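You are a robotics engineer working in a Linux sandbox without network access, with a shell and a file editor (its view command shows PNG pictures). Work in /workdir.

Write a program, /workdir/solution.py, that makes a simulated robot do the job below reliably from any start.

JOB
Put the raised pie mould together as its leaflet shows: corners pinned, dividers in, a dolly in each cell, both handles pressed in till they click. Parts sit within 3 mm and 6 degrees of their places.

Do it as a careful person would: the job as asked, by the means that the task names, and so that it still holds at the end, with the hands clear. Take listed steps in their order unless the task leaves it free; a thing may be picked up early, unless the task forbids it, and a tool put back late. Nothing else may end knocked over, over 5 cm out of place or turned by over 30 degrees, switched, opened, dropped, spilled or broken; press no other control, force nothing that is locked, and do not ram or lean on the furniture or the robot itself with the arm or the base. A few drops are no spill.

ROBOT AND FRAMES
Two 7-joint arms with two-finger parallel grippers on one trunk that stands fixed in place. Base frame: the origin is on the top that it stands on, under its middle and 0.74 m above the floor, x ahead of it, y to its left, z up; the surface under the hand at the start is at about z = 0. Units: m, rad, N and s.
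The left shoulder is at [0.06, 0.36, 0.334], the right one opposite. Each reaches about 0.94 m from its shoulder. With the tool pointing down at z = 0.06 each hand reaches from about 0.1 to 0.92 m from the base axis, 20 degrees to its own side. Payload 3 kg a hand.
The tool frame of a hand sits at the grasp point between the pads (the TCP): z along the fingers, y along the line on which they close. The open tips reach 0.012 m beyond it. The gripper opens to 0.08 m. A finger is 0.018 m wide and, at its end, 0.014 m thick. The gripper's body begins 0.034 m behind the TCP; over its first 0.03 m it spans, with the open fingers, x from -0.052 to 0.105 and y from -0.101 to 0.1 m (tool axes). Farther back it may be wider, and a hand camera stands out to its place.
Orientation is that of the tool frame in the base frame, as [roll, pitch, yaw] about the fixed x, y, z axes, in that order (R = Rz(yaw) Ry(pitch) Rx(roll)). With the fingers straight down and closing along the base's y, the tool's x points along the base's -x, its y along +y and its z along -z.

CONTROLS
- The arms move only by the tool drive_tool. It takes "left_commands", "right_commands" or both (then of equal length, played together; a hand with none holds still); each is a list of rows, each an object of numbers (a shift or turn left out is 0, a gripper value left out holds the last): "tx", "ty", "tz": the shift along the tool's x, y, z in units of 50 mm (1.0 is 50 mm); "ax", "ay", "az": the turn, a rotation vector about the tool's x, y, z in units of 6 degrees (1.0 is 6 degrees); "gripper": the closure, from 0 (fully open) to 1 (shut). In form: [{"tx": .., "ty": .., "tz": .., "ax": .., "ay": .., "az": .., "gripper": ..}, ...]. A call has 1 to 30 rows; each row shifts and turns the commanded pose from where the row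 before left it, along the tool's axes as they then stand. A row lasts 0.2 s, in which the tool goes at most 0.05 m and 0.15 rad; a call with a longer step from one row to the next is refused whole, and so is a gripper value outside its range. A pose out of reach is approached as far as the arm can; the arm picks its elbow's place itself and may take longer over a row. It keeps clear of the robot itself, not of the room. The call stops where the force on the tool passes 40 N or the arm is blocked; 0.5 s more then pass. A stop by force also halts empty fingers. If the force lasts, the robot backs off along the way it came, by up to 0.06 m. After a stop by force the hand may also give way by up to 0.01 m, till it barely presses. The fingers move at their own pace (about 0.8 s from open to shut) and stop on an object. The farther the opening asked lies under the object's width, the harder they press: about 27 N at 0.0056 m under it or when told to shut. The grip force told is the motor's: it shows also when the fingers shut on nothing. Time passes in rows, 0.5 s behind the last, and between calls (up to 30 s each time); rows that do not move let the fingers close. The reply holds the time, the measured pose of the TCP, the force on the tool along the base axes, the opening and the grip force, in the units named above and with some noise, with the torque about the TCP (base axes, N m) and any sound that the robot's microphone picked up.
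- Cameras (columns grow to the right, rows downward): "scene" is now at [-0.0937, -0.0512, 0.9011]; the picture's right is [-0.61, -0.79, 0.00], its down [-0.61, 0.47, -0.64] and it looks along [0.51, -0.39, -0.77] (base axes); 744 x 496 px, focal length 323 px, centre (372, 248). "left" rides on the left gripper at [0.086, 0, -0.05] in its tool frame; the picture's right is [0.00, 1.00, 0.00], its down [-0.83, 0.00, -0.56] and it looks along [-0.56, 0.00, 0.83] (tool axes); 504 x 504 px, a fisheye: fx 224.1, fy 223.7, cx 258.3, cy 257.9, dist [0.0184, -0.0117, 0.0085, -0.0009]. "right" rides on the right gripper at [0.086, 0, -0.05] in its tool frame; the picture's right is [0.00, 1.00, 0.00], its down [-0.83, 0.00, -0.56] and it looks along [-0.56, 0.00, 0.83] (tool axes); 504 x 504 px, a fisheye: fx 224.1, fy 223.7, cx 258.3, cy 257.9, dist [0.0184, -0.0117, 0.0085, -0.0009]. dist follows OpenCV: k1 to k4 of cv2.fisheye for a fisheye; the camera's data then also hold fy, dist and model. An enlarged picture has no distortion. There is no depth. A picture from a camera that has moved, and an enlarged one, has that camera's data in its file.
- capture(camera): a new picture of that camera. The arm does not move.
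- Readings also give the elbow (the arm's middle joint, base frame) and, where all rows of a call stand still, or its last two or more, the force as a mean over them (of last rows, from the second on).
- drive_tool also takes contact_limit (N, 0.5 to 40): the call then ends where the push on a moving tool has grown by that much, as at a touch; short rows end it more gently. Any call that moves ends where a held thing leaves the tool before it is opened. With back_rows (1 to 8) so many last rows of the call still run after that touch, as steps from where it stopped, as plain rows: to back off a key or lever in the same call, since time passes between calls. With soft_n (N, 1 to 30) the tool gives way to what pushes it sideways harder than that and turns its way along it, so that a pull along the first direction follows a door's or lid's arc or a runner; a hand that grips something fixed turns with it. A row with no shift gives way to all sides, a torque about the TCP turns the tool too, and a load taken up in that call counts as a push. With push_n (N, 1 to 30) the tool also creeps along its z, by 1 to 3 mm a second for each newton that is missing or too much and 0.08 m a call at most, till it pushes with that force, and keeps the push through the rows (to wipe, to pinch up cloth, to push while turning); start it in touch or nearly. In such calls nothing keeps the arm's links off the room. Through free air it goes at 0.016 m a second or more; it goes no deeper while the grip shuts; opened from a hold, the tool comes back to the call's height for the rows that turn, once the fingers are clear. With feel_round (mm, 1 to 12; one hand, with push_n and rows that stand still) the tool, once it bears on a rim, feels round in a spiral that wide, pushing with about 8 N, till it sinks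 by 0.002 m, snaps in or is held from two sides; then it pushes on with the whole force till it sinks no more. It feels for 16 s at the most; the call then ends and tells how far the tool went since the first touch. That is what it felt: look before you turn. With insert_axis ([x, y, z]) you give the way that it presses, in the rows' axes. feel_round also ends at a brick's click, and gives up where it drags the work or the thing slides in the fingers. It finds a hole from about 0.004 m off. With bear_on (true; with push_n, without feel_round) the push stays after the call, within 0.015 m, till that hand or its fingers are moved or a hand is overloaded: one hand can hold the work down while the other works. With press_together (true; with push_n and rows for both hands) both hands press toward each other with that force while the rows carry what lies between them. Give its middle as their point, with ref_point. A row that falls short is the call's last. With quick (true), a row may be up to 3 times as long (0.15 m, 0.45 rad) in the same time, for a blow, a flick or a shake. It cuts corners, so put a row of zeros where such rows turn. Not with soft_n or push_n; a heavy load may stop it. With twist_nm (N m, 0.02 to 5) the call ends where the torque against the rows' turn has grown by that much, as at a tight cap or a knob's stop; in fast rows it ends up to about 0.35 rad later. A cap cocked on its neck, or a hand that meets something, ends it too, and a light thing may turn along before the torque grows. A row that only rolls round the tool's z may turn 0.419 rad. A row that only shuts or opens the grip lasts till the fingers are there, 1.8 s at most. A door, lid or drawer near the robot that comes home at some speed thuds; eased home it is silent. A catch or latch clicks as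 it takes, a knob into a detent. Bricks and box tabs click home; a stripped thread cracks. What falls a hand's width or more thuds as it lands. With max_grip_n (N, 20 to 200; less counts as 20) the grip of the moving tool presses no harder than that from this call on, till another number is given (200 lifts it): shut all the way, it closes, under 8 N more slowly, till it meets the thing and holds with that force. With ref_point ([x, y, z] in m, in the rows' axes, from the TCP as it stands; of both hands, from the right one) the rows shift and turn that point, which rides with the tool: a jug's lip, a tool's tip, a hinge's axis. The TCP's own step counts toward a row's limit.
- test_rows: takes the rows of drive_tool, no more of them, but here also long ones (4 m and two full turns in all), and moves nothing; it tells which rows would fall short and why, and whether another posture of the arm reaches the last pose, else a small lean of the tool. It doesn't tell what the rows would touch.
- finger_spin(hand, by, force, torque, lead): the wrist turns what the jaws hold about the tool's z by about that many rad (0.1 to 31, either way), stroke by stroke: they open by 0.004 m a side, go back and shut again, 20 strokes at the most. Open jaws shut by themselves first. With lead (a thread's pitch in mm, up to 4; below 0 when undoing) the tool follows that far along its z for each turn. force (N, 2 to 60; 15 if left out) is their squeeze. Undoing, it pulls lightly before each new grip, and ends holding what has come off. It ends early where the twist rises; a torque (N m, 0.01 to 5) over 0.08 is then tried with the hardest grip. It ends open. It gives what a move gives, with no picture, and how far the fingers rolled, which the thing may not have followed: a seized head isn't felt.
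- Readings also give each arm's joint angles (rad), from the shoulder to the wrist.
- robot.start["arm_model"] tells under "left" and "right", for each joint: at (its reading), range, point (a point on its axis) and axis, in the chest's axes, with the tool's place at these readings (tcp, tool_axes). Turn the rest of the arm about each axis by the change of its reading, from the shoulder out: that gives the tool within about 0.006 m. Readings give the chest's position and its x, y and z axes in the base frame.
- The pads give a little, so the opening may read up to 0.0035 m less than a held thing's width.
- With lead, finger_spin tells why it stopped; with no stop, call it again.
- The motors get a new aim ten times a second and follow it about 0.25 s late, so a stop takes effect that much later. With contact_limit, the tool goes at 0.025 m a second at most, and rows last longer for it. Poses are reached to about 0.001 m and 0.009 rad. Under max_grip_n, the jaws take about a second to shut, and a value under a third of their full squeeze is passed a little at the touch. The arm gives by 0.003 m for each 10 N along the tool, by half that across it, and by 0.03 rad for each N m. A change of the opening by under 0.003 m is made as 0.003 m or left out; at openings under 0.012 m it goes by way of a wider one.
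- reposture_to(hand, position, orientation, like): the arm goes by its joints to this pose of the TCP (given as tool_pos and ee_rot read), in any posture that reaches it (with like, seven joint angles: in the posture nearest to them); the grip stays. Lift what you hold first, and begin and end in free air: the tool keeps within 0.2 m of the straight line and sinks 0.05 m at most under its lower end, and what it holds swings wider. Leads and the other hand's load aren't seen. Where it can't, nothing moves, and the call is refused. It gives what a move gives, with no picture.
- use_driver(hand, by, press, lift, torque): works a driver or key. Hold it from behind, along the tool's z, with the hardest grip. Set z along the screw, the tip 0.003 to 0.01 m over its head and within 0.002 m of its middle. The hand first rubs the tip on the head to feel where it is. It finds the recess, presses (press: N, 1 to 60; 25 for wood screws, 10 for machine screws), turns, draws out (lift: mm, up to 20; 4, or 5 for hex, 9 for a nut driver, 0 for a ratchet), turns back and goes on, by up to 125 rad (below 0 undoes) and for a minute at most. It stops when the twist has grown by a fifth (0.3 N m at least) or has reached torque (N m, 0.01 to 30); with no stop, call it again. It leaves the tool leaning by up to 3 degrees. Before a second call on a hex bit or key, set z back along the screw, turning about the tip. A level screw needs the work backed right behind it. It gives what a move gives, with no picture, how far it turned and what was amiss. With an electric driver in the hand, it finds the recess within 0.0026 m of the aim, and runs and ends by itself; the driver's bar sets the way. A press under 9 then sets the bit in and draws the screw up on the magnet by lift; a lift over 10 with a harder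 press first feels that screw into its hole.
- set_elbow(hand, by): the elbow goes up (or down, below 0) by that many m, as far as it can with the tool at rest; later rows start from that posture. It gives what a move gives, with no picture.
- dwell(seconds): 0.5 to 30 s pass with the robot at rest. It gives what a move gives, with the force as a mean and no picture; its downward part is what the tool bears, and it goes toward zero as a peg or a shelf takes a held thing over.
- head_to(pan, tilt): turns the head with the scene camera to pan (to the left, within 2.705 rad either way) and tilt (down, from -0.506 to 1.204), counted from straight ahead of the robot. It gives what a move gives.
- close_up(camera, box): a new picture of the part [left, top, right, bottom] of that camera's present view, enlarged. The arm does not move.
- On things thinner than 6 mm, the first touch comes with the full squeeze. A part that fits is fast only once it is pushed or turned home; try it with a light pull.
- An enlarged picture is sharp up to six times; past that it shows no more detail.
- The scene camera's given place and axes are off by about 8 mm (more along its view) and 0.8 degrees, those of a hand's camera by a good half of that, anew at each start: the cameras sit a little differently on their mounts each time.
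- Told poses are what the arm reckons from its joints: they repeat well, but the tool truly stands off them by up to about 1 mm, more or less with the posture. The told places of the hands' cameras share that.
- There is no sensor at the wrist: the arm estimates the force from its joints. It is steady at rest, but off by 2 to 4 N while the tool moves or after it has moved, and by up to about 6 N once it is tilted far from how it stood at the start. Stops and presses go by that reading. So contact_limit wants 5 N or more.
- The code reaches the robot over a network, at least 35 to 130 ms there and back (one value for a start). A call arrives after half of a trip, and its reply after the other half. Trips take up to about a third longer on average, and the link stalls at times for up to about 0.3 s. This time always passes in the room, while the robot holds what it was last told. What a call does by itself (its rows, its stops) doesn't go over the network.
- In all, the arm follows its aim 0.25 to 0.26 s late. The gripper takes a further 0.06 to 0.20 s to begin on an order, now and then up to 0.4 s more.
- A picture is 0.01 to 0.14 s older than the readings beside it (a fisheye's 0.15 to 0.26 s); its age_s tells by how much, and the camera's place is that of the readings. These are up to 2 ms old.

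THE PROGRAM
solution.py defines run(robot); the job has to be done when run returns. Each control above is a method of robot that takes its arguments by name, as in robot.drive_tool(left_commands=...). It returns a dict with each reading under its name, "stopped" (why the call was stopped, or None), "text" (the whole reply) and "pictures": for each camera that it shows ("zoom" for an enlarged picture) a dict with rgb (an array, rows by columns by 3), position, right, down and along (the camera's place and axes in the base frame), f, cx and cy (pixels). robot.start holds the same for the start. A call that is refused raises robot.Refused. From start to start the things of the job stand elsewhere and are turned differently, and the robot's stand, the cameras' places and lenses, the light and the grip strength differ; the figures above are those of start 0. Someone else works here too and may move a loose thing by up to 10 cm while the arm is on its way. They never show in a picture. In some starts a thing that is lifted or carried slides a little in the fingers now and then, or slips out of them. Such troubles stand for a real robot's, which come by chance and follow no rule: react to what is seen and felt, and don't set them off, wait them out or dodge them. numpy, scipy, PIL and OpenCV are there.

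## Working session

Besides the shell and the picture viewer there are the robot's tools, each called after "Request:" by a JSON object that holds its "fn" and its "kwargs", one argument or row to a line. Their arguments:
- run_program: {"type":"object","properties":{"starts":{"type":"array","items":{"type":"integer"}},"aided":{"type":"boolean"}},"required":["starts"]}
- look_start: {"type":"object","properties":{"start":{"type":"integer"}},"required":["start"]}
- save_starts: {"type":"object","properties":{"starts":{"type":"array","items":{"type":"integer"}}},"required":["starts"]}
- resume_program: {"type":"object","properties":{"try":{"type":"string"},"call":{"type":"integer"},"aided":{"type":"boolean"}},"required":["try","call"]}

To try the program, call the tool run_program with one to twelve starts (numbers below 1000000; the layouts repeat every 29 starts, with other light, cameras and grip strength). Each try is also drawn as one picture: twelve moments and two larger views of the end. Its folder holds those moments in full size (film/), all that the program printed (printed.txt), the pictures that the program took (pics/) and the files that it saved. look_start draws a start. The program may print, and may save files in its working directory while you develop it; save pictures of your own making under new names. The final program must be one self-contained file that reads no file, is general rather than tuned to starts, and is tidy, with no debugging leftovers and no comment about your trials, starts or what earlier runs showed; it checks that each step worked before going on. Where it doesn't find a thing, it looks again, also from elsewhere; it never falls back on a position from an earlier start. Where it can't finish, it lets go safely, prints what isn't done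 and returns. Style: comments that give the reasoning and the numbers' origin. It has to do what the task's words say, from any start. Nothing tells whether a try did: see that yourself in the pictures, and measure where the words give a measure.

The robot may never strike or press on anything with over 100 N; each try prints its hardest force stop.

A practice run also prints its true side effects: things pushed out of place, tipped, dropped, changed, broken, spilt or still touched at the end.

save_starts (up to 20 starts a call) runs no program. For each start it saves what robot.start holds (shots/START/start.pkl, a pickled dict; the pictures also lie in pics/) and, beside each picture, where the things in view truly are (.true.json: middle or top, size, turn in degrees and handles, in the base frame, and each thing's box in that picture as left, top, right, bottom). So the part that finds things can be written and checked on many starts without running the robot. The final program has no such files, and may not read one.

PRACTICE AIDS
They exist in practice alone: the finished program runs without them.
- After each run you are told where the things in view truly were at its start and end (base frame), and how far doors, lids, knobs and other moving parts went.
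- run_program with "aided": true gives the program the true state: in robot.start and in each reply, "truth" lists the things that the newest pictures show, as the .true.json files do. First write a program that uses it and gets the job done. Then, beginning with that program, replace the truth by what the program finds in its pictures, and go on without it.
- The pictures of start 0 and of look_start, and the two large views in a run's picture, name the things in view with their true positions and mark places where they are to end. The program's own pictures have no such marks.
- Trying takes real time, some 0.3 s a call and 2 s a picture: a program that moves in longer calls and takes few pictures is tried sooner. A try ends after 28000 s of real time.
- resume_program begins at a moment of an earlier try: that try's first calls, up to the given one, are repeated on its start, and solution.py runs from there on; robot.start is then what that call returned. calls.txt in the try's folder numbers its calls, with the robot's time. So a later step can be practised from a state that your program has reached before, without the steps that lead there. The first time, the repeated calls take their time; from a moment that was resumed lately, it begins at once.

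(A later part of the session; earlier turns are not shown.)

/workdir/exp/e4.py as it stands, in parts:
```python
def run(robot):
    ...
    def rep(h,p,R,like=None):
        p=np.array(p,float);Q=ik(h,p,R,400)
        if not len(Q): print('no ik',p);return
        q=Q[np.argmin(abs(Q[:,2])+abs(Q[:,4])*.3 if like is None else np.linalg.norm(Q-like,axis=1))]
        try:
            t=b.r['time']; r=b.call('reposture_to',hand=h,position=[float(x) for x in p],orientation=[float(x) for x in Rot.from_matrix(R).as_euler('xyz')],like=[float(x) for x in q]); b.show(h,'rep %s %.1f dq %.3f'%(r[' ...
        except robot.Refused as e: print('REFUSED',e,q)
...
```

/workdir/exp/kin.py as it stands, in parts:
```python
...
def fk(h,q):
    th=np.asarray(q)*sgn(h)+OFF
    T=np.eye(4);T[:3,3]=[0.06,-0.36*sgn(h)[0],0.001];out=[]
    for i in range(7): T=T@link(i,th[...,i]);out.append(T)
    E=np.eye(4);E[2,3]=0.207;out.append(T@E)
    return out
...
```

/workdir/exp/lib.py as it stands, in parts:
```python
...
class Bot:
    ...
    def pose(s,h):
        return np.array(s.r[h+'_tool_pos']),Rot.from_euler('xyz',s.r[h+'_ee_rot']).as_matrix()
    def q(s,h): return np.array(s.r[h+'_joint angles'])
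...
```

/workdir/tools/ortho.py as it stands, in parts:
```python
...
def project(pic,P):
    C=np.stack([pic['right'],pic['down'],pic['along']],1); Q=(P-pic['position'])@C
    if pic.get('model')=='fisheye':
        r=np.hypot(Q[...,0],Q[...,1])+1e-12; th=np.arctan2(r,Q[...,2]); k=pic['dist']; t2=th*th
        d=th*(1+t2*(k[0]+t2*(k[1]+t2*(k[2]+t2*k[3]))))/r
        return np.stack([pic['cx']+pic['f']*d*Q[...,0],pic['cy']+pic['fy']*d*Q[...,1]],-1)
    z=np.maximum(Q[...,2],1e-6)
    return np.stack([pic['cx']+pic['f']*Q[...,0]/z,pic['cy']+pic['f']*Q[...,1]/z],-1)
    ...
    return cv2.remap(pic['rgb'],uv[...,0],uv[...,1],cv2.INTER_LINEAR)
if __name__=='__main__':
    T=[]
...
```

View /workdir/view/a.png

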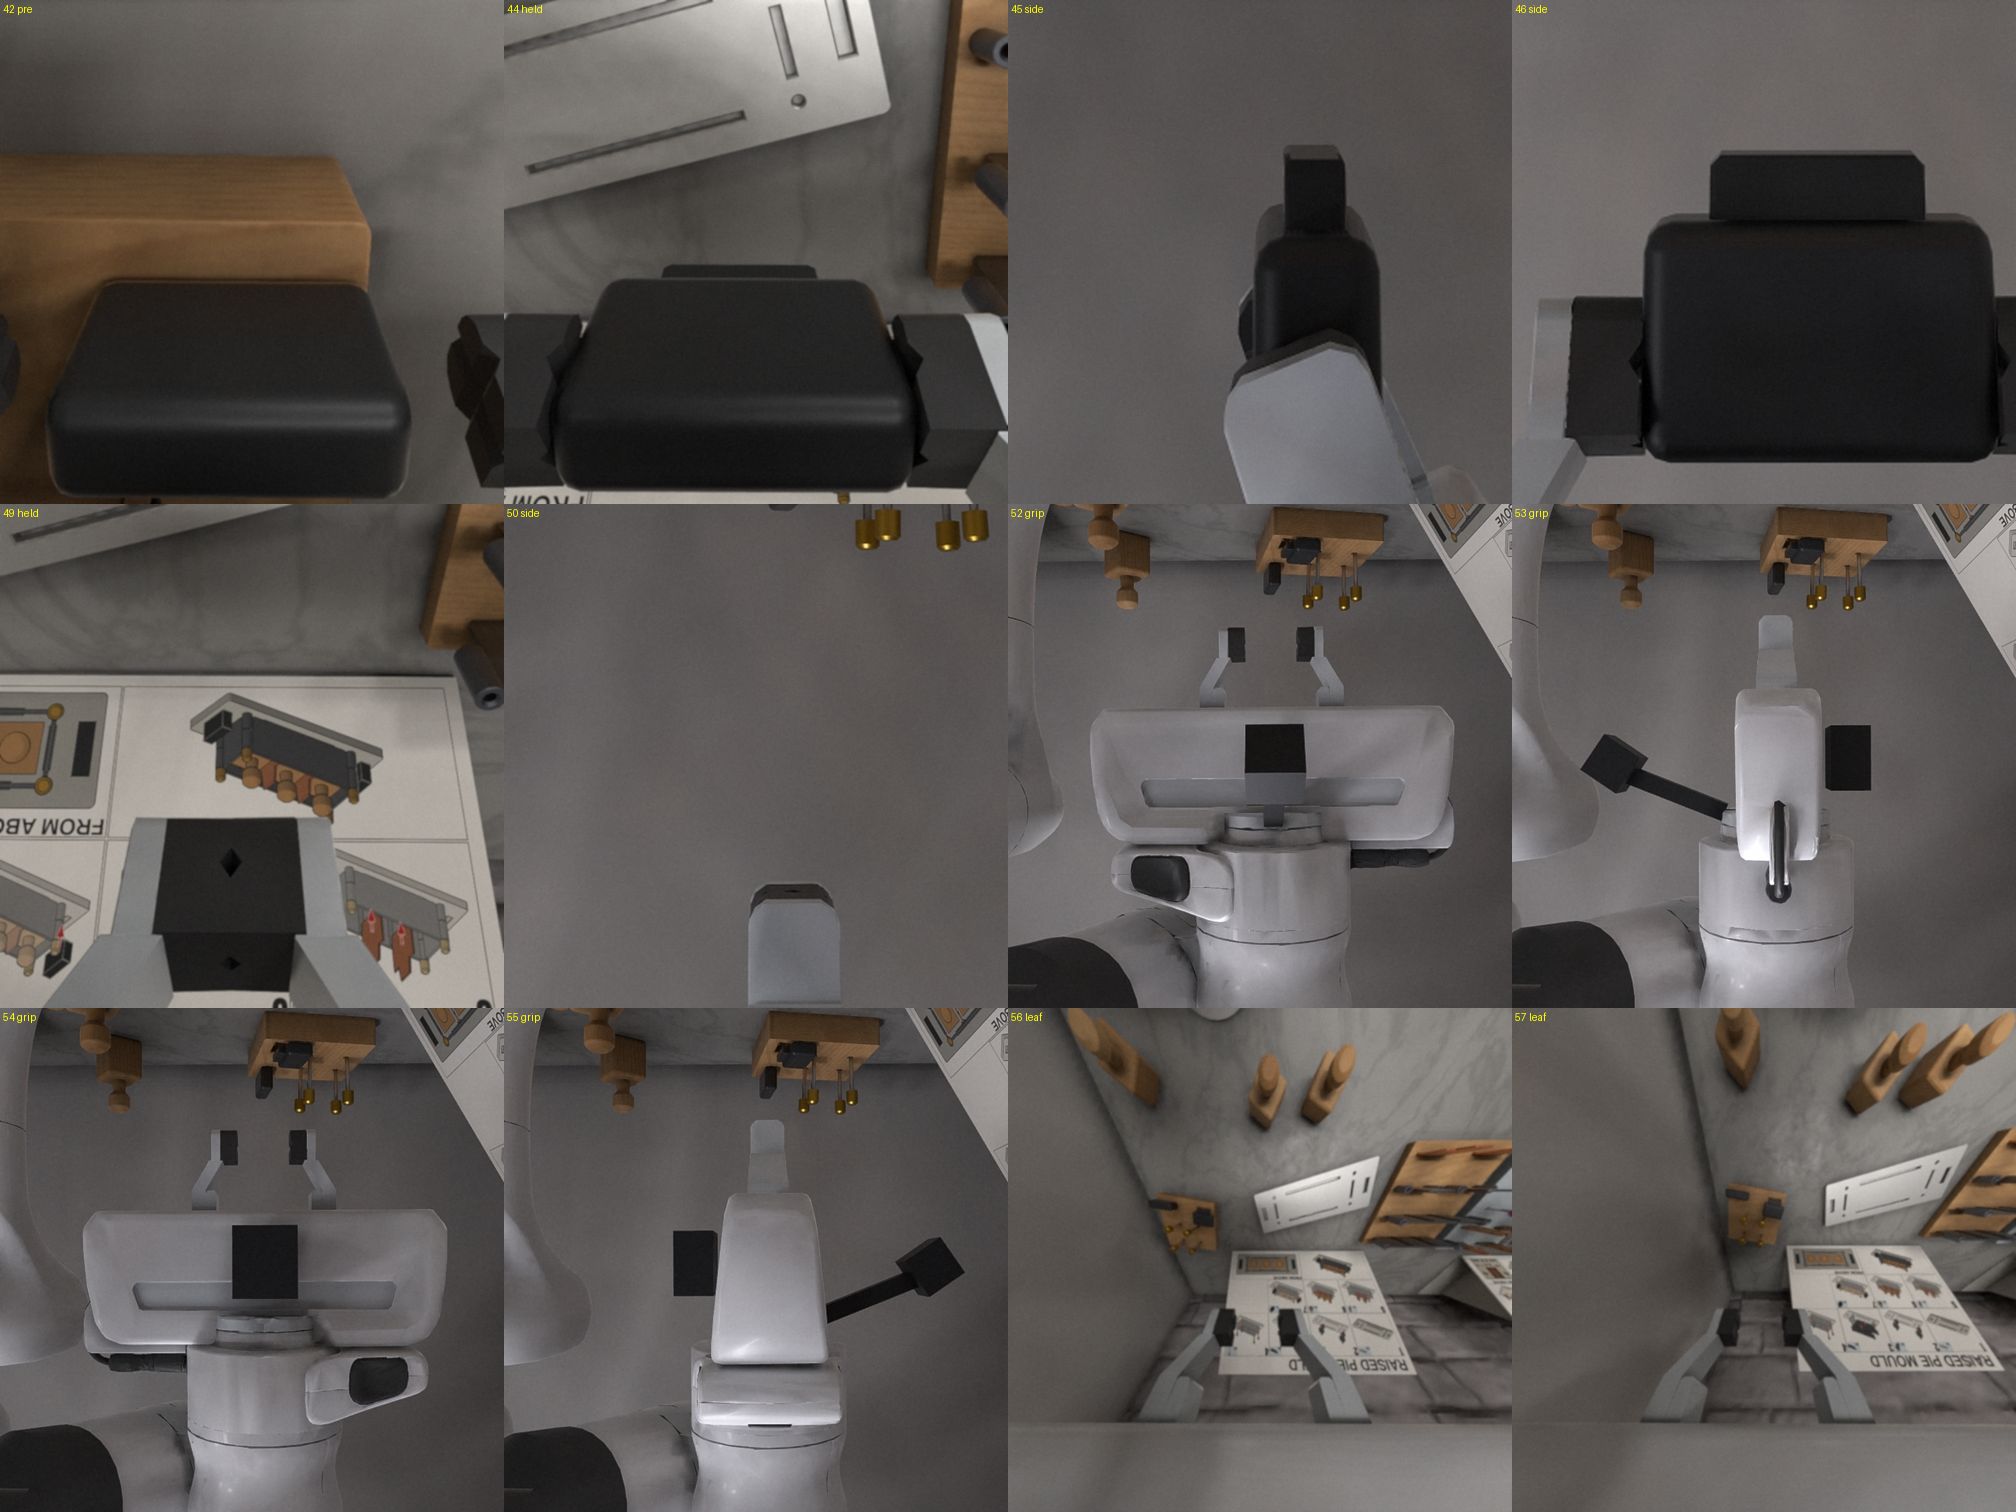

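```bash
cd /workdir
cat > tools/rect.py <<'E'
exec(open('/workdir/exp/lib.py').read())
import sys; sys.path.insert(0,'/workdir/tools')
from ortho import project
def rect(pic,o,u,v,ur,vr,res):
    U,V=np.meshgrid(np.arange(ur[0],ur[1],res),np.arange(vr[1],vr[0],-res))
    uv=project(pic,np.array(o)+U[...,None]*np.array(u)+V[...,None]*np.array(v)).astype(np.float32)
    im=cv2.remap(pic['rgb'],uv[...,0],uv[...,1],cv2.INTER_CUBIC); im=(255*(im/255.)**.7).astype(np.uint8); g=im.copy()
    for a in range(int(np.ceil(ur[0]*100)),int(ur[1]*100)+1):
        x=int(round((a/100-ur[0])/res)); cv2.line(g,(x,0),(x,9999),(0,255,255)); cv2.putText(im,str(a*10),(x+2,12),0,.4,(255,255,0))
    for a in range(int(np.ceil(vr[0]*100)),int(vr[1]*100)+1):
        y=int(round((vr[1]-a/100)/res)); cv2.line(g,(0,y),(9999,y),(0,255,255)); cv2.putText(im,str(a*10),(0,y-2),0,.4,(255,255,0))
    return cv2.addWeighted(im,.8,g,.2,0)
def save(rows):
    rows=[np.hstack([np.pad(i,((0,max(j.shape[0] for j in r)-i.shape[0]),(0,4),(0,0))) for i in r]) for r in rows]
    cv2.imwrite('/workdir/view/a.png',np.vstack([np.pad(r,((0,4),(0,max(j.shape[1] for j in rows)-r.shape[1]),(0,0))) for r in rows])[...,::-1])
if __name__=='__main__':
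    A=pickle.load(open('runs/004_start5/shots.pkl','rb'));B=pickle.load(open('runs/005_start5/shots.pkl','rb'));C=pickle.load(open('runs/007_start22/shots.pkl','rb'))
    r=1/7000
    save([[rect(A[5],[.33,-.205,.014],[0,1,0],[-1,0,0],(.05,.145),(-.055,.055),r),rect(B[30],[.36,-.1,.162],[1,0,0],[0,0,1],(-.047,.047),(-.01,.08),r),rect(B[38],[.36,-.1,.151],[1,0,0],[0,0,1],(-.04,.04),(-.01,.09),r)],
          [rect(B[34],[.36,-.1,.162],[1,0,0],[0,0,1],(-.105,.105),(-.01,.08),r),rect(C[46],[.36,-.1,.188],[1,0,0],[0,0,1],(-.03,.03),(-.01,.05),r)]])
E
python3 tools/rect.py
```

```text
(no output)
```

View /workdir/view/a.png

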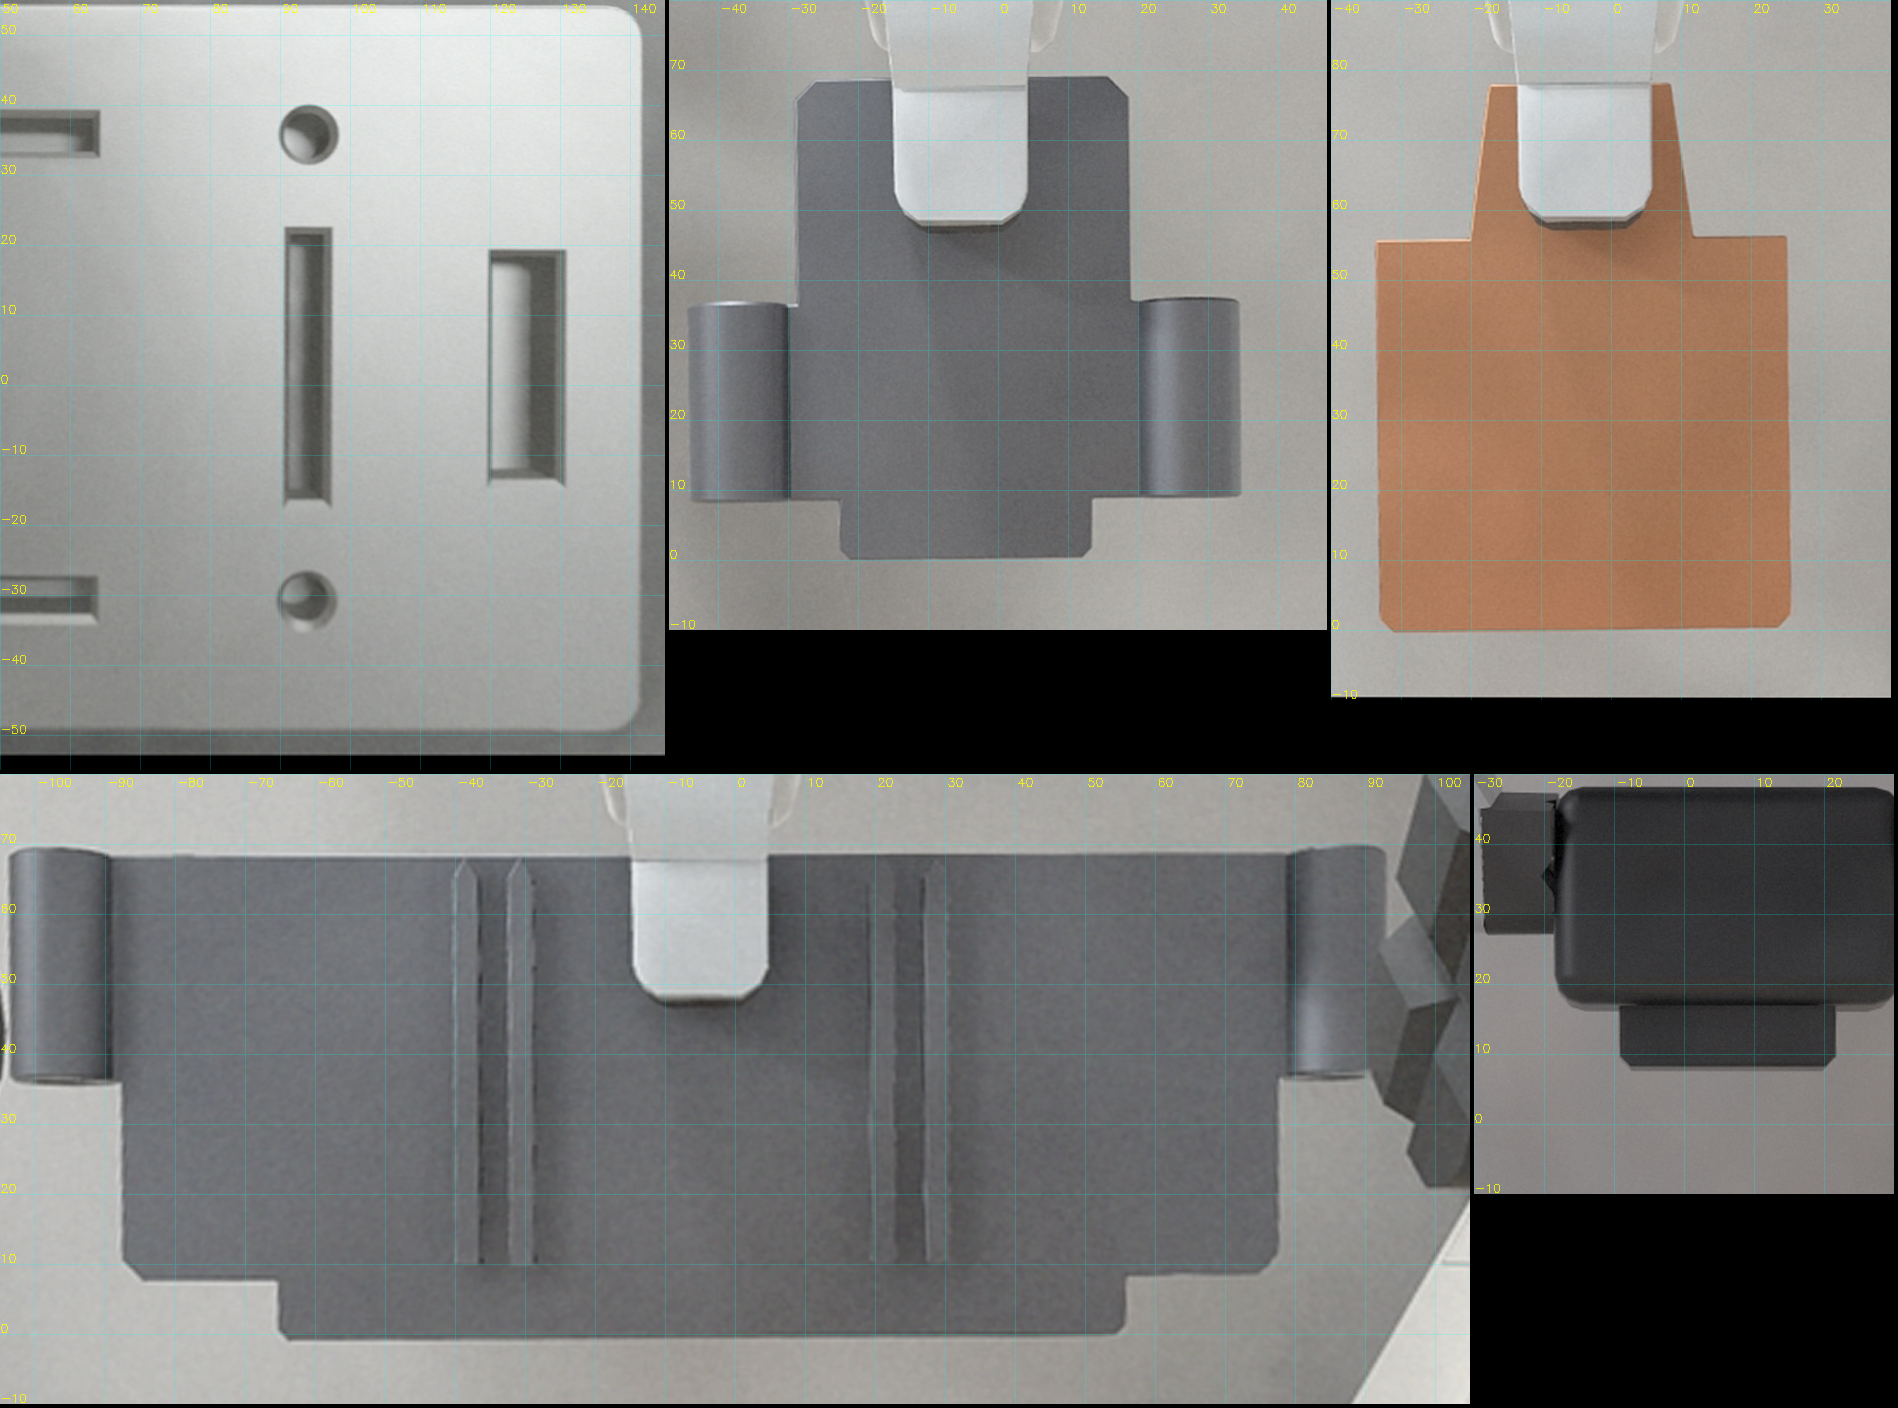

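```bash
cd /workdir; mkdir -p src; cat > src/a_head.py <<'E'
"""Put the raised pie mould together in the order of its leaflet.

The hand camera finds and measures every thing by fitting its drawn edges to the
pictures.  A small planner picks a grasp and an arm posture for each part, because the
kit lies close to the arm's own foot and to a wall.  Lengths are in metres, except in
the drawings of the parts, which are in millimetres.
"""
import itertools

import cv2
import numpy as np
from scipy.ndimage import maximum_filter1d
from scipy.spatial import ConvexHull
from scipy.spatial.transform import Rotation

MM = 0.001
PI = np.pi
RNG = np.random.default_rng(0)


class Trouble(Exception):
    """A step did not work; the text says what was seen or felt."""


# ----------------------------------------------------------------------------- poses

def pose(shift=(0, 0, 0), turn=(0, 0, 0)):
    """4 x 4 pose from a shift and a rotation vector."""
    T = np.eye(4)
    T[:3, :3] = cv2.Rodrigues(np.array(turn, float))[0]
    T[:3, 3] = shift
    return T


def flat(x=0.0, y=0.0, z=0.0, yaw=0.0):
    return pose((x, y, z), (0, 0, yaw))


def inv(T):
    out = np.eye(4)
    out[:3, :3] = T[:3, :3].T
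    out[:3, 3] = -T[:3, :3].T @ T[:3, 3]
    return out


def apply(T, points):
    return points @ T[:3, :3].T + T[:3, 3]


def raised(T, by):
    return flat(z=by) @ T


def turn_of(T):
    return Rotation.from_matrix(T[:3, :3]).as_rotvec()


def yaw_of(T):
    return np.arctan2(T[1, 0], T[0, 0])


def tilt_of(T):
    return np.arccos(np.clip(T[2, 2], -1, 1))


def norm(v):
    return np.sqrt((np.asarray(v) ** 2).sum(-1))


def unit(v):
    return v / np.maximum(norm(v), 1e-12)[..., None]


def apart(A, B):
    return norm(A[:3, 3] - B[:3, 3])


def wrap(angle, period=2 * PI):
    return (angle + period / 2) % period - period / 2


def hand_down(yaw, lean=0.0):
    """Tool pointing down with its camera side heading to yaw; lean > 0 lifts the camera."""
    return flat(yaw=yaw) @ pose(turn=(PI, 0, 0)) @ pose(turn=(0, lean, 0))


E
cat > src/b_shape.py <<'E'
# ---------------------------------------------------------------------------- shapes

class Shape:
    """A drawing of a thing: edges for the camera, convex solids for hiding and hitting."""

    STEP = 0.6  # mm between edge points; pictures thin them out to a few pixels

    def __init__(self):
        self.points = np.zeros((0, 3))
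        self.along = np.zeros((0, 3))
        self.radius = np.zeros(0)  # not 0: the point lies on the axis of a rounded edge
        self.solids = []
        self.boxes = []

    def add(self, points, along, radius=0.0):
        self.points = np.vstack([self.points, points * MM])
        self.along = np.vstack([self.along, unit(along) + 0 * points])
        self.radius = np.r_[self.radius, np.full(len(points), radius * MM)]

    def line(self, a, b, radius=0.0):
        a, b = np.array(a, float), np.array(b, float)
        n = int(norm(b - a) / self.STEP + 0.43)
        t = (np.arange(1, n - 1) + 0.5) / n
        for r in ((radius, -radius) if radius else (0,)):
            self.add(a + t[:, None] * (b - a), b - a, r)

    def loop(self, corners):
        for a, b in zip(corners, corners[1:] + corners[:1]):
            self.line(a, b)

    def frame(self, x, y, z, half_x, half_y):
        self.loop([(x + i * half_x, y + j * half_y, z)
                   for i, j in ((1, 1), (-1, 1), (-1, -1), (1, -1))])

    def ring(self, x, y, z, r):
        a = np.linspace(0, 2 * PI, int(2 * PI * r / self.STEP), endpoint=False)
        c, s = np.cos(a), np.sin(a)
        self.add(np.c_[x + r * c, y + r * s, z + 0 * a], np.c_[-s, c, 0 * a])

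    def solid(self, corners):
        corners = np.array(corners, float) * MM
        self.solids.append(np.unique(ConvexHull(corners).equations.round(7), axis=0))
        self.boxes.append((corners.min(0), corners.max(0)))

    def block(self, xs, ys, zs):
        self.solid(list(itertools.product(xs, ys, zs)))

    def plate(self, half_outline, thickness):
        """Edges of a plate in the x-z plane, from the right half of its outline."""
        outline = half_outline + [(-x, z) for x, z in half_outline[::-1]]
        for y in (-thickness / 2, thickness / 2):
            self.loop([(x, y, z) for x, z in outline])
        for x, z in outline:
            self.line((x, -thickness / 2, z), (x, thickness / 2, z))

    def slab(self, half_outline, thickness):
        self.solid([(i * x, j * thickness / 2, z)
                    for x, z in half_outline for i in (-1, 1) for j in (-1, 1)])

    def turned(self, x, profile):
        """A convex body of revolution about an upright axis, from its (radius, z) rims."""
        a = np.linspace(0, 2 * PI, 20, endpoint=False)
        for r, z in profile:
            self.ring(x, 0, z, r)
        for (r0, z0), (r1, z1) in zip(profile, profile[1:]):
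            if r0 == r1:
                self.line((x, 0, z0), (x, 0, z1), r0)
        self.solid(np.vstack([np.c_[x + r * np.cos(a), r * np.sin(a), z + 0 * a]
                              for r, z in profile]))

    def rounded(self, half_x, half_y, z0, z1, r):
        """A box whose edges are rounded with radius r: only its outline shows."""
        core = np.array(list(itertools.product((r - half_x, half_x - r),
                                               (r - half_y, half_y - r), (z0 + r, z1 - r))))
        for a, b in itertools.combinations(core, 2):
            if np.count_nonzero(a != b) == 1:
                self.line(a, b, r)
        ball = unit(np.array([d for d in itertools.product((0, 1, 2), repeat=3) if any(d)]))
        self.solid(np.vstack([c + r * ball * np.sign(c - core.mean(0)) for c in core]))

    def hides(self, eye, points, grow):
        """Which lines from the eye to the points (own frame) pass through the solids."""
        hidden = np.zeros(len(points), bool)
        for planes in self.solids:
            start = planes[:, :3] @ eye + planes[:, 3] - grow
            rate = (points - eye) @ planes[:, :3].T
            t = -start / np.where(abs(rate) < 1e-12, 1e-12, rate)
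            enter = np.where(rate <= -1e-12, t, 0).max(1, initial=0)
            leave = np.where(rate > -1e-12, t, 1).min(1, initial=1)
            hidden |= enter < leave
        return hidden


E
cat > src/d_view.py <<'E'
# -------------------------------------------------------------------------- pictures

class View:
    """One picture, with the pose of its camera."""

    def __init__(self, picture, camera):
        self.data = picture
        self.camera = camera
        self.rgb = np.asarray(picture["rgb"])
        # Ratios of brightness do not depend on the light; the 12 keeps grain in the dark low.
        self.log = np.log(self.rgb.astype(np.float32) + 12)
        self.fisheye = picture.get("model") == "fisheye"

    def pixels(self, P):
        """Pixel places of points given in the camera's frame."""
        d = self.data
        if self.fisheye:
            r = np.hypot(P[..., 0], P[..., 1]) + 1e-12
            angle = np.arctan2(r, P[..., 2])
            scale = angle * np.polyval([*d["dist"][::-1], 1], np.minimum(angle, 1.6) ** 2) / r
        else:
            scale = 1 / np.maximum(P[..., 2], 1e-6)
        return P[..., :2] * scale[..., None] * [d["f"], d.get("fy", d["f"])] + [d["cx"] - HALF, d["cy"] - HALF]

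    def shows(self, uv, rim=4):
        size = np.array(self.rgb.shape[1::-1])
        inside = np.all((uv > rim) & (uv < size - 1 - rim), -1)
        if self.fisheye:  # the lens draws a disc of 254 px radius
            inside &= norm(uv - [self.data["cx"], self.data["cy"]]) < 252 - rim
        return inside


def seen_edges(view, shape, T, screens):
    """Edge points of a shape (T: shape to camera) that the view shows, 3 px or more apart."""
    eye = inv(T)[:3, 3]
    points = shape.points + shape.radius[:, None] * unit(np.cross(shape.along, shape.points - eye))
    uv = view.pixels(apply(T, points))
    run = view.pixels(apply(T, points + shape.along * Shape.STEP * MM)) - uv
    length = np.minimum(norm(run), 3) * view.shows(uv)
    keep = np.flatnonzero(np.diff(np.floor(np.cumsum(length) / 3), prepend=0))
    keep = keep[~shape.hides(eye, points[keep], -0.1 * MM)]
    for screen, S in screens:
        keep = keep[~screen.hides(inv(S)[:3, 3], apply(inv(S) @ T, points[keep]), 0.7 * MM)]
    return points[keep], uv[keep], unit(run[keep])


def edge_strength(view, uv, run, reach, taps):
    """Contrast across the drawn edges, from -reach to +reach pixels off them."""
    pitch = reach / (taps // 2)
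    blur = max(0.6, 0.6 * float(np.median(pitch)))
    image = cv2.GaussianBlur(view.log, (0, 0), blur)
    steps = (np.arange(taps + 2) - taps // 2 - 1) * pitch[:, None]
    across = uv[:, None] + steps[..., None] * (run[:, None, ::-1] * [-1, 1])
    profile = 0
    for side in (-1.5, 0, 1.5):
        at = (across + side * run[:, None]).astype(np.float32)
        profile = profile + cv2.remap(image, at, None, cv2.INTER_CUBIC,
                                      borderMode=cv2.BORDER_REPLICATE) / 3
    slope = norm(profile[:, 2:] - profile[:, :-2]) / (2 * pitch[:, None])
    return slope * np.hypot(blur, 0.8)


class Fit:
    """Fits numbers x (0 = as expected) so that drawn edges fall on edges in the pictures.

    Each sight is (view, shape, place, screens): place(x) is the shape's pose in the camera's
    frame, screens are the (shape, pose) pairs that may hide it.  spread says how far each
    number may be off.  support is the share of the drawn edges that were found.
    """

    TAPS = 41
    FAINT = 0.035  # contrast at which an edge counts half; grain and wood stay below it

    def __init__(self, sights, spread):
        self.sights = sights
        self.spread = np.array(spread, float)
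        self.x = np.zeros(len(spread))
        self.support, self.count, self.doubt = 0.0, 0, self.spread.copy()
        width = 1.0
        while width > 0.02 and self.search(width) > 6:
            width *= 0.4
        for _ in range(3):
            self.settle()

    def gather(self, width):
        """Per edge point: pixels moved per unit of x, reach in pixels, contrast profile."""
        out = []
        for view, shape, place, screens in self.sights:
            points, uv, run = seen_edges(view, shape, place(self.x), screens)
            if len(points):
                normal = run[:, ::-1] * [-1, 1]
                J = np.stack([((view.pixels(apply(place(self.x + d), points)) - uv) * normal).sum(1)
                              for d in 1e-6 * np.eye(len(self.x))], 1) / 1e-6
                reach = np.clip(2.5 * width * norm(J * self.spread), 5, 150)
                out.append((J, reach, edge_strength(view, uv, run, reach, self.TAPS)))
        return [np.concatenate(column) for column in zip(*out)] if out else None

    def search(self, width):
        """Try many x at once and take the best; returns the reach in pixels that it had."""
        data = self.gather(width)
        if data is None:
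            return 0
        J, reach, contrast = (a[::len(data[0]) // 500 + 1] for a in data)
        half = self.TAPS // 2
        crest = contrast / (maximum_filter1d(contrast, 5, axis=1) + 1e-9)
        merit = crest ** 2 * contrast ** 2 / (contrast ** 2 + (2 * self.FAINT) ** 2)
        merit[:, [0, -1]] = merit.mean(1, keepdims=True)
        best, cloud = np.zeros((1, len(self.x))), width * self.spread
        for count in (2000, 700, 400):
            tries = best[RNG.integers(len(best), size=count)]
            tries = np.vstack([best, tries + RNG.normal(size=tries.shape) * cloud])
            tap = np.clip(np.rint(tries @ (J.T * half / reach)).astype(int) + half, 0, 2 * half)
            score = merit[np.arange(len(J)), tap].mean(1)
            score -= 0.003 * (((self.x + tries) / self.spread) ** 2).sum(1)
            best, cloud = tries[np.argsort(-score)[:12]], cloud * 0.3
        self.x = self.x + best[0]
        return np.percentile(reach, 75)

    def settle(self):
        """Least squares on the nearest crests of contrast, to a fraction of a pixel."""
        data = self.gather(0)
        if data is None:
            return
        J, reach, contrast = data
        left, mid, right = contrast[:, :-2], contrast[:, 1:-1], contrast[:, 2:]
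        merit = ((mid > left) & (mid >= right)) * mid ** 2 / (mid ** 2 + self.FAINT ** 2)
        tap = np.arange(1, self.TAPS - 1) - self.TAPS // 2
        tap = tap + np.clip((right - left) / np.maximum(2 * (2 * mid - left - right), 1e-9), -1, 1)
        where = tap * reach[:, None] / (self.TAPS // 2)
        rows, step, prior = np.arange(len(J)), 0 * self.x, self.spread ** -2.0
        for gate in (2.0, 1.5, 1.0, 1.0):
            off = where - (J @ step)[:, None]
            near = merit * np.exp(-0.5 * (off / gate) ** 2)
            pick = near.argmax(1)
            weight = near[rows, pick]
            H = (J.T * weight) @ J + np.diag(prior)
            step = np.linalg.solve(H, (J.T * weight) @ where[rows, pick] - prior * self.x)
        self.x = self.x + step
        self.support, self.count = float(weight.mean()), len(J)
        self.doubt = np.sqrt(np.diag(np.linalg.inv(H)))
        self.weight, self.miss = weight, off[rows, pick]


E
cat > tools/dev.py <<'E'
import pickle,sys,time
HALF=0.5
for f in('a_head','b_shape','d_view'): exec(open(f'/workdir/src/{f}.py').read())
np.set_printoptions(precision=3,suppress=True,linewidth=200)
def told(p):
    T=np.eye(4);R=np.stack([p['right'],p['down'],p['along']],1);u,_,v=np.linalg.svd(R);T[:3,:3]=u@v;T[:3,3]=p['position'];return T
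def tool(r,h):
    T=np.eye(4);T[:3,:3]=Rotation.from_euler('xyz',r[h+'_ee_rot']).as_matrix();T[:3,3]=r[h+'_tool_pos'];return T
def six(x): return pose(x[:3],x[3:6])
def draw(view,items,sc=2,txt=''):
    im=cv2.resize((255*(view.rgb/255.)**.75).astype(np.uint8),None,fx=sc,fy=sc,interpolation=cv2.INTER_CUBIC)
    for k,(shape,T,scr) in enumerate(items):
        for u in seen_edges(view,shape,T,scr)[1]:
            x,y=np.rint((u+.5)*sc-.5).astype(int); im[y,x]=[(0,255,0),(255,0,255),(0,255,255),(255,255,0)][k%4]
    cv2.putText(im,txt,(3,14),0,.45,(255,255,0))
    return im
def sheet(ims,cols,f='/workdir/view/a.png'):
    h=max(i.shape[0] for i in ims);w=max(i.shape[1] for i in ims)
    ims=[np.pad(i,((0,h-i.shape[0]),(0,w-i.shape[1]),(0,0))) for i in ims]
    while len(ims)%cols: ims.append(ims[0]*0)
    cv2.imwrite(f,np.vstack([np.hstack(ims[i:i+cols]) for i in range(0,len(ims),cols)])[...,::-1])
def dimfit(make,dims,sig,sights,spread,x0=None,its=(4,3,2,1.5,1,1)):
    "sights: (view, place(x), screens); joint fit of dims (dict, mm) and x"
    keys=list(sig);x=np.zeros(len(spread)) if x0 is None else x0.copy();d0=dict(dims);dims=dict(dims)
    for gate in its:
        sh=make(**dims);alt=[make(**{**dims,k:dims[k]+1e-4}) for k in keys];A=[];r=[];w=[]
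        for view,place,scr in sights:
            T=place(x);eye=inv(T)[:3,3];con=lambda s:s.points+s.radius[:,None]*unit(np.cross(s.along,s.points-eye))
            P,uv,run=seen_edges(view,sh,T,scr)
            if not len(P): continue
            from scipy.spatial import cKDTree
            idx=cKDTree(con(sh)).query(P)[1];n=run[:,::-1]*[-1,1]
            J=[((view.pixels(apply(place(x+d),P))-uv)*n).sum(1)/1e-6 for d in 1e-6*np.eye(len(x))]+[((view.pixels(apply(T,con(s)[idx]))-uv)*n).sum(1)/1e-4 if len(s.points)==len(sh.points) else 0*idx for s in alt]
            c=edge_strength(view,uv,run,np.full(len(P),10.),81);l,m,rr=c[:,:-2],c[:,1:-1],c[:,2:]
            wh=(np.arange(1,80)-40+np.clip((rr-l)/np.maximum(2*(2*m-l-rr),1e-9),-1,1))/4
            near=((m>l)&(m>=rr))*m*m/(m*m+.035**2)*np.exp(-.5*(wh/gate)**2);k=near.argmax(1);i=np.arange(len(P))
            A.append(np.stack(J,1));r.append(wh[i,k]);w.append(near[i,k])
        A,r,w=map(np.concatenate,(A,r,w));pr=np.r_[spread,[sig[k] for k in keys]]**-2.
        H=(A.T*w)@A+np.diag(pr);s=np.linalg.solve(H,(A.T*w)@r-pr*np.r_[x,[dims[k]-d0[k] for k in keys]])
        x+=s[:len(x)]
        for k,v in zip(keys,s[len(x):]): dims[k]+=v
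    print('support %.2f rms %.2f'%(w.mean(),np.sqrt((w*r*r).sum()/w.sum())),' '.join('%s=%.2f(%.2f)'%(k,dims[k],e) for k,e in zip(keys,np.sqrt(np.diag(np.linalg.inv(H)))[len(x):])))
    return dims,x
E
cat > exp/m1.py <<'E'
exec(open('/workdir/tools/dev.py').read())
def base(L=136,W=50,px=90,py=32,hr=4.1,ll=61.3,sl=19.3,sw=3.3,hx=120.5,hl=16.3,hw=5.3):
    s=Shape()
    for i in(-1,1):
        s.line((-L+6,i*W,0),(L-6,i*W,0));s.line((i*L,-W+6,0),(i*L,W-6,0))
        s.frame(0,i*py,0,ll,sw);s.frame(i*px,0,0,sw,sl);s.frame(i*hx,0,0,hw,hl)
        for j in(-1,1): s.ring(i*px,j*py,0,hr)
    return s
out={}
for run,h,B in(('004_start5','right',flat(.33,-.205,.014,-PI/2)),('007_start22','right',flat(.363,-.169,.014,np.radians(-75))),('007_start22','left',flat(.363,-.169,.014,np.radians(-75)))):
    S=[p for p in pickle.load(open(f'runs/{run}/shots.pkl','rb')) if p['tag']=='baseend' and p['hand']==h]
    G=[S[i:i+2] for i in range(0,len(S),2)];sh=base();X=[];sights=[]
    for k,g in enumerate(G):
        V=[View(p,told(p)) for p in g];C=V[0].camera
        f=Fit([(v,sh,lambda x:inv(C@six(x))@B,[]) for v in V],[.003]*3+[.007]*3);X.append(f.x)
        sights+=[(v,lambda x,C=C,k=k:inv(C@six(x[6*k:]))@B,[]) for v in V]
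    d=dict(L=136,W=50,px=90,py=32,hr=4.1,ll=61.3,sl=19.3,sw=3.3,hx=120.5,hl=16.3,hw=5.3)
    d,x=dimfit(base,d,{k:1 for k in d if k!='px'},sights,([.01]*3+[.02]*3)*len(G),np.concatenate(X),(2,1.5,1,1))
    print(x.reshape(-1,6)*1000)
    out[run,h]=[(inv(B)@told(g[0])@six(x[6*k:]),told(g[0]),g[0]['read'],B) for k,g in enumerate(G)]
pickle.dump(out,open('exp/pnp.pkl','wb'))
sheet([draw(v,[(base(**d),p(x),[])]) for v,p,_ in sights[:2]],2)
E
time python3 exp/m1.py
cat > exp/m2.py <<'E'
exec(open('/workdir/tools/dev.py').read());exec(open('/workdir/exp/kin.py').read())
from scipy.optimize import least_squares
D=pickle.load(open('exp/pnp.pkl','rb'));M0=pose((.086,0,-.05),(0,-0.5968,0))@flat(yaw=PI/2);out={}
for (run,h),L in D.items():
    for mode in('cam','tool','fk'):
        Mn=six(np.mean([np.r_[(inv(tool(r,h))@C)[:3,3],turn_of(inv(tool(r,h))@C)] for _,C,r,B in L],0))
        W=[dict(cam=C@inv(Mn),tool=tool(r,h),fk=fk(h,r[h+'_joint angles'])[-1])[mode] for _,C,r,B in L]
        def res(x):
            o=[]
            for (P,C,r,B),T in zip(L,W):
                E=B@flat(*x[6:10])@P@inv(M0@six(x));o.append(np.r_[E[:3,3]-T[:3,3],0.2*turn_of(E@inv(T))])
            return np.r_[np.ravel(o),x[8]*3]*1000
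        s=least_squares(res,np.zeros(10));e=s.fun[:-1].reshape(-1,6)*[1,1,1,5,5,5]
        print(run,h,mode,s.x*1000,'rms',np.sqrt((e**2).mean(0)))
        if mode=='cam': out[run,h]=(M0@six(s.x),Mn);print('   Mn',Mn[:3,3]*1000,turn_of(inv(M0)@Mn)*1000)
pickle.dump(out,open('exp/mount.pkl','wb'))
E
python3 exp/m2.py
```

```text
support 0.91 rms 0.31 L=135.57(0.01) W=49.85(0.01) py=31.99(0.01) hr=4.06(0.01) ll=61.29(0.02) sl=19.31(0.02) sw=3.27(0.00) hx=120.17(0.01) hl=16.30(0.01) hw=5.12(0.01)
[[-2.499 -0.347  7.086  1.657 -0.517 -4.094]
 [-2.311 -0.471  6.572  2.119 -0.766 -5.126]
 [-2.502 -0.877  6.642  0.461 -0.213 -4.233]
 [-2.366 -0.679  6.688 -1.468 -2.888 -5.62 ]
 [-1.917 -0.861  6.523  0.146 -8.2   -9.307]
 [-2.794 -0.565  6.778  4.186 -4.701 -7.959]
 [-2.762 -0.74   6.652  7.257 -2.747 -6.175]
 [-1.911 -0.396  6.507  1.603 -6.595 -8.256]
 [-2.254 -0.596  6.842 -0.187 -1.21  -5.623]
 [-2.371 -0.811  6.561  3.279 -0.044 -4.976]]
support 0.44 rms 0.47 L=135.87(0.03) W=50.10(0.02) py=31.84(0.01) hr=4.00(0.03) ll=60.74(0.05) sl=19.07(0.07) sw=3.11(0.01) hx=120.27(0.03) hl=15.95(0.05) hw=5.22(0.02)
[[  6.538   6.334   2.148  17.423 -12.462  -1.086]
 [  6.199  -2.527   1.37   -4.282  -0.189   4.653]
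 [ -0.038   3.738   9.013  21.58   -5.562  -1.494]
 [ -4.325  -2.785  -4.039   1.801  -7.612   1.447]
 [ -0.15   -0.093   9.198   5.366  13.702   5.274]]
support 0.84 rms 0.34 L=135.57(0.02) W=49.81(0.01) py=32.01(0.01) hr=4.11(0.01) ll=61.31(0.03) sl=19.39(0.03) sw=3.31(0.01) hx=120.03(0.02) hl=16.37(0.02) hw=5.36(0.01)
[[ -4.833  -4.226   7.015   3.983  -9.226   8.123]
 [ -5.854  -1.792   6.207  18.914  -3.421  16.602]
 [ -4.044  -4.116   6.937   6.819 -11.385   7.079]
 [ -5.067  -4.974   5.694  -2.235  -3.962   8.874]
 [ -4.61   -4.31    7.214   6.285  -8.139   9.244]]
004_start5 right cam [-1.582 -1.273  6.833  2.526 -3.373 -5.29   0.167 -0.132  0.     0.257] rms [0.23  0.157 0.229 2.011 3.418 0.388]
   Mn [ 86.356   0.817 -49.52 ] [ 0.618 -0.732  1.06 ]
004_start5 right tool [-1.47  -1.218  6.87   2.538 -5.062 -2.793 -0.047 -0.05   0.    -2.758] rms [0.244 0.18  0.115 1.631 2.106 1.056]
004_start5 right fk [-1.231 -1.325  6.924  2.348 -6.22  -0.46   0.008 -0.205  0.    -5.697] rms [0.412 0.455 0.254 1.311 1.58  1.123]
007_start22 right cam [ -0.997  -0.002   3.707   7.651  27.243 -42.372   5.288   0.198  -0.003  53.356] rms [ 2.627  2.277  3.923 10.328  8.076  3.38 ]
   Mn [ 86.5     0.823 -49.348] [-0.691 -0.124  0.134]
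007_start22 right tool [ -0.947   0.025   3.725   7.653  26.648 -41.487   5.258   0.329  -0.003  52.287] rms [ 2.632  2.264  3.913 10.065  8.392  3.601]
007_start22 right fk [ -0.534   0.227   3.725   8.054  21.506 -34.681   5.3     0.309  -0.002  43.05 ] rms [ 2.72   2.401  3.785 10.396  8.809  3.257]
007_start22 left cam [-5.337 -3.088  7.004  6.913 -9.285 13.13  -0.101 -0.122  0.003 -2.994] rms [0.501 0.653 0.617 5.251 6.068 1.961]
   Mn [ 85.058  -0.592 -50.114] [ 0.159 -0.385  0.663]
007_start22 left tool [-5.375 -3.065  7.02   6.912 -8.729 12.308 -0.071 -0.031  0.003 -2.002] rms [0.557 0.584 0.685 5.214 6.116 2.207]
007_start22 left fk [-5.6   -3.284  6.858  7.377 -7.078  9.448 -0.155  0.118  0.003  0.835] rms [0.493 0.702 0.524 5.445 6.464 2.258]
real	0m7.219s
user	0m9.782s
sys	0m0.346s
```

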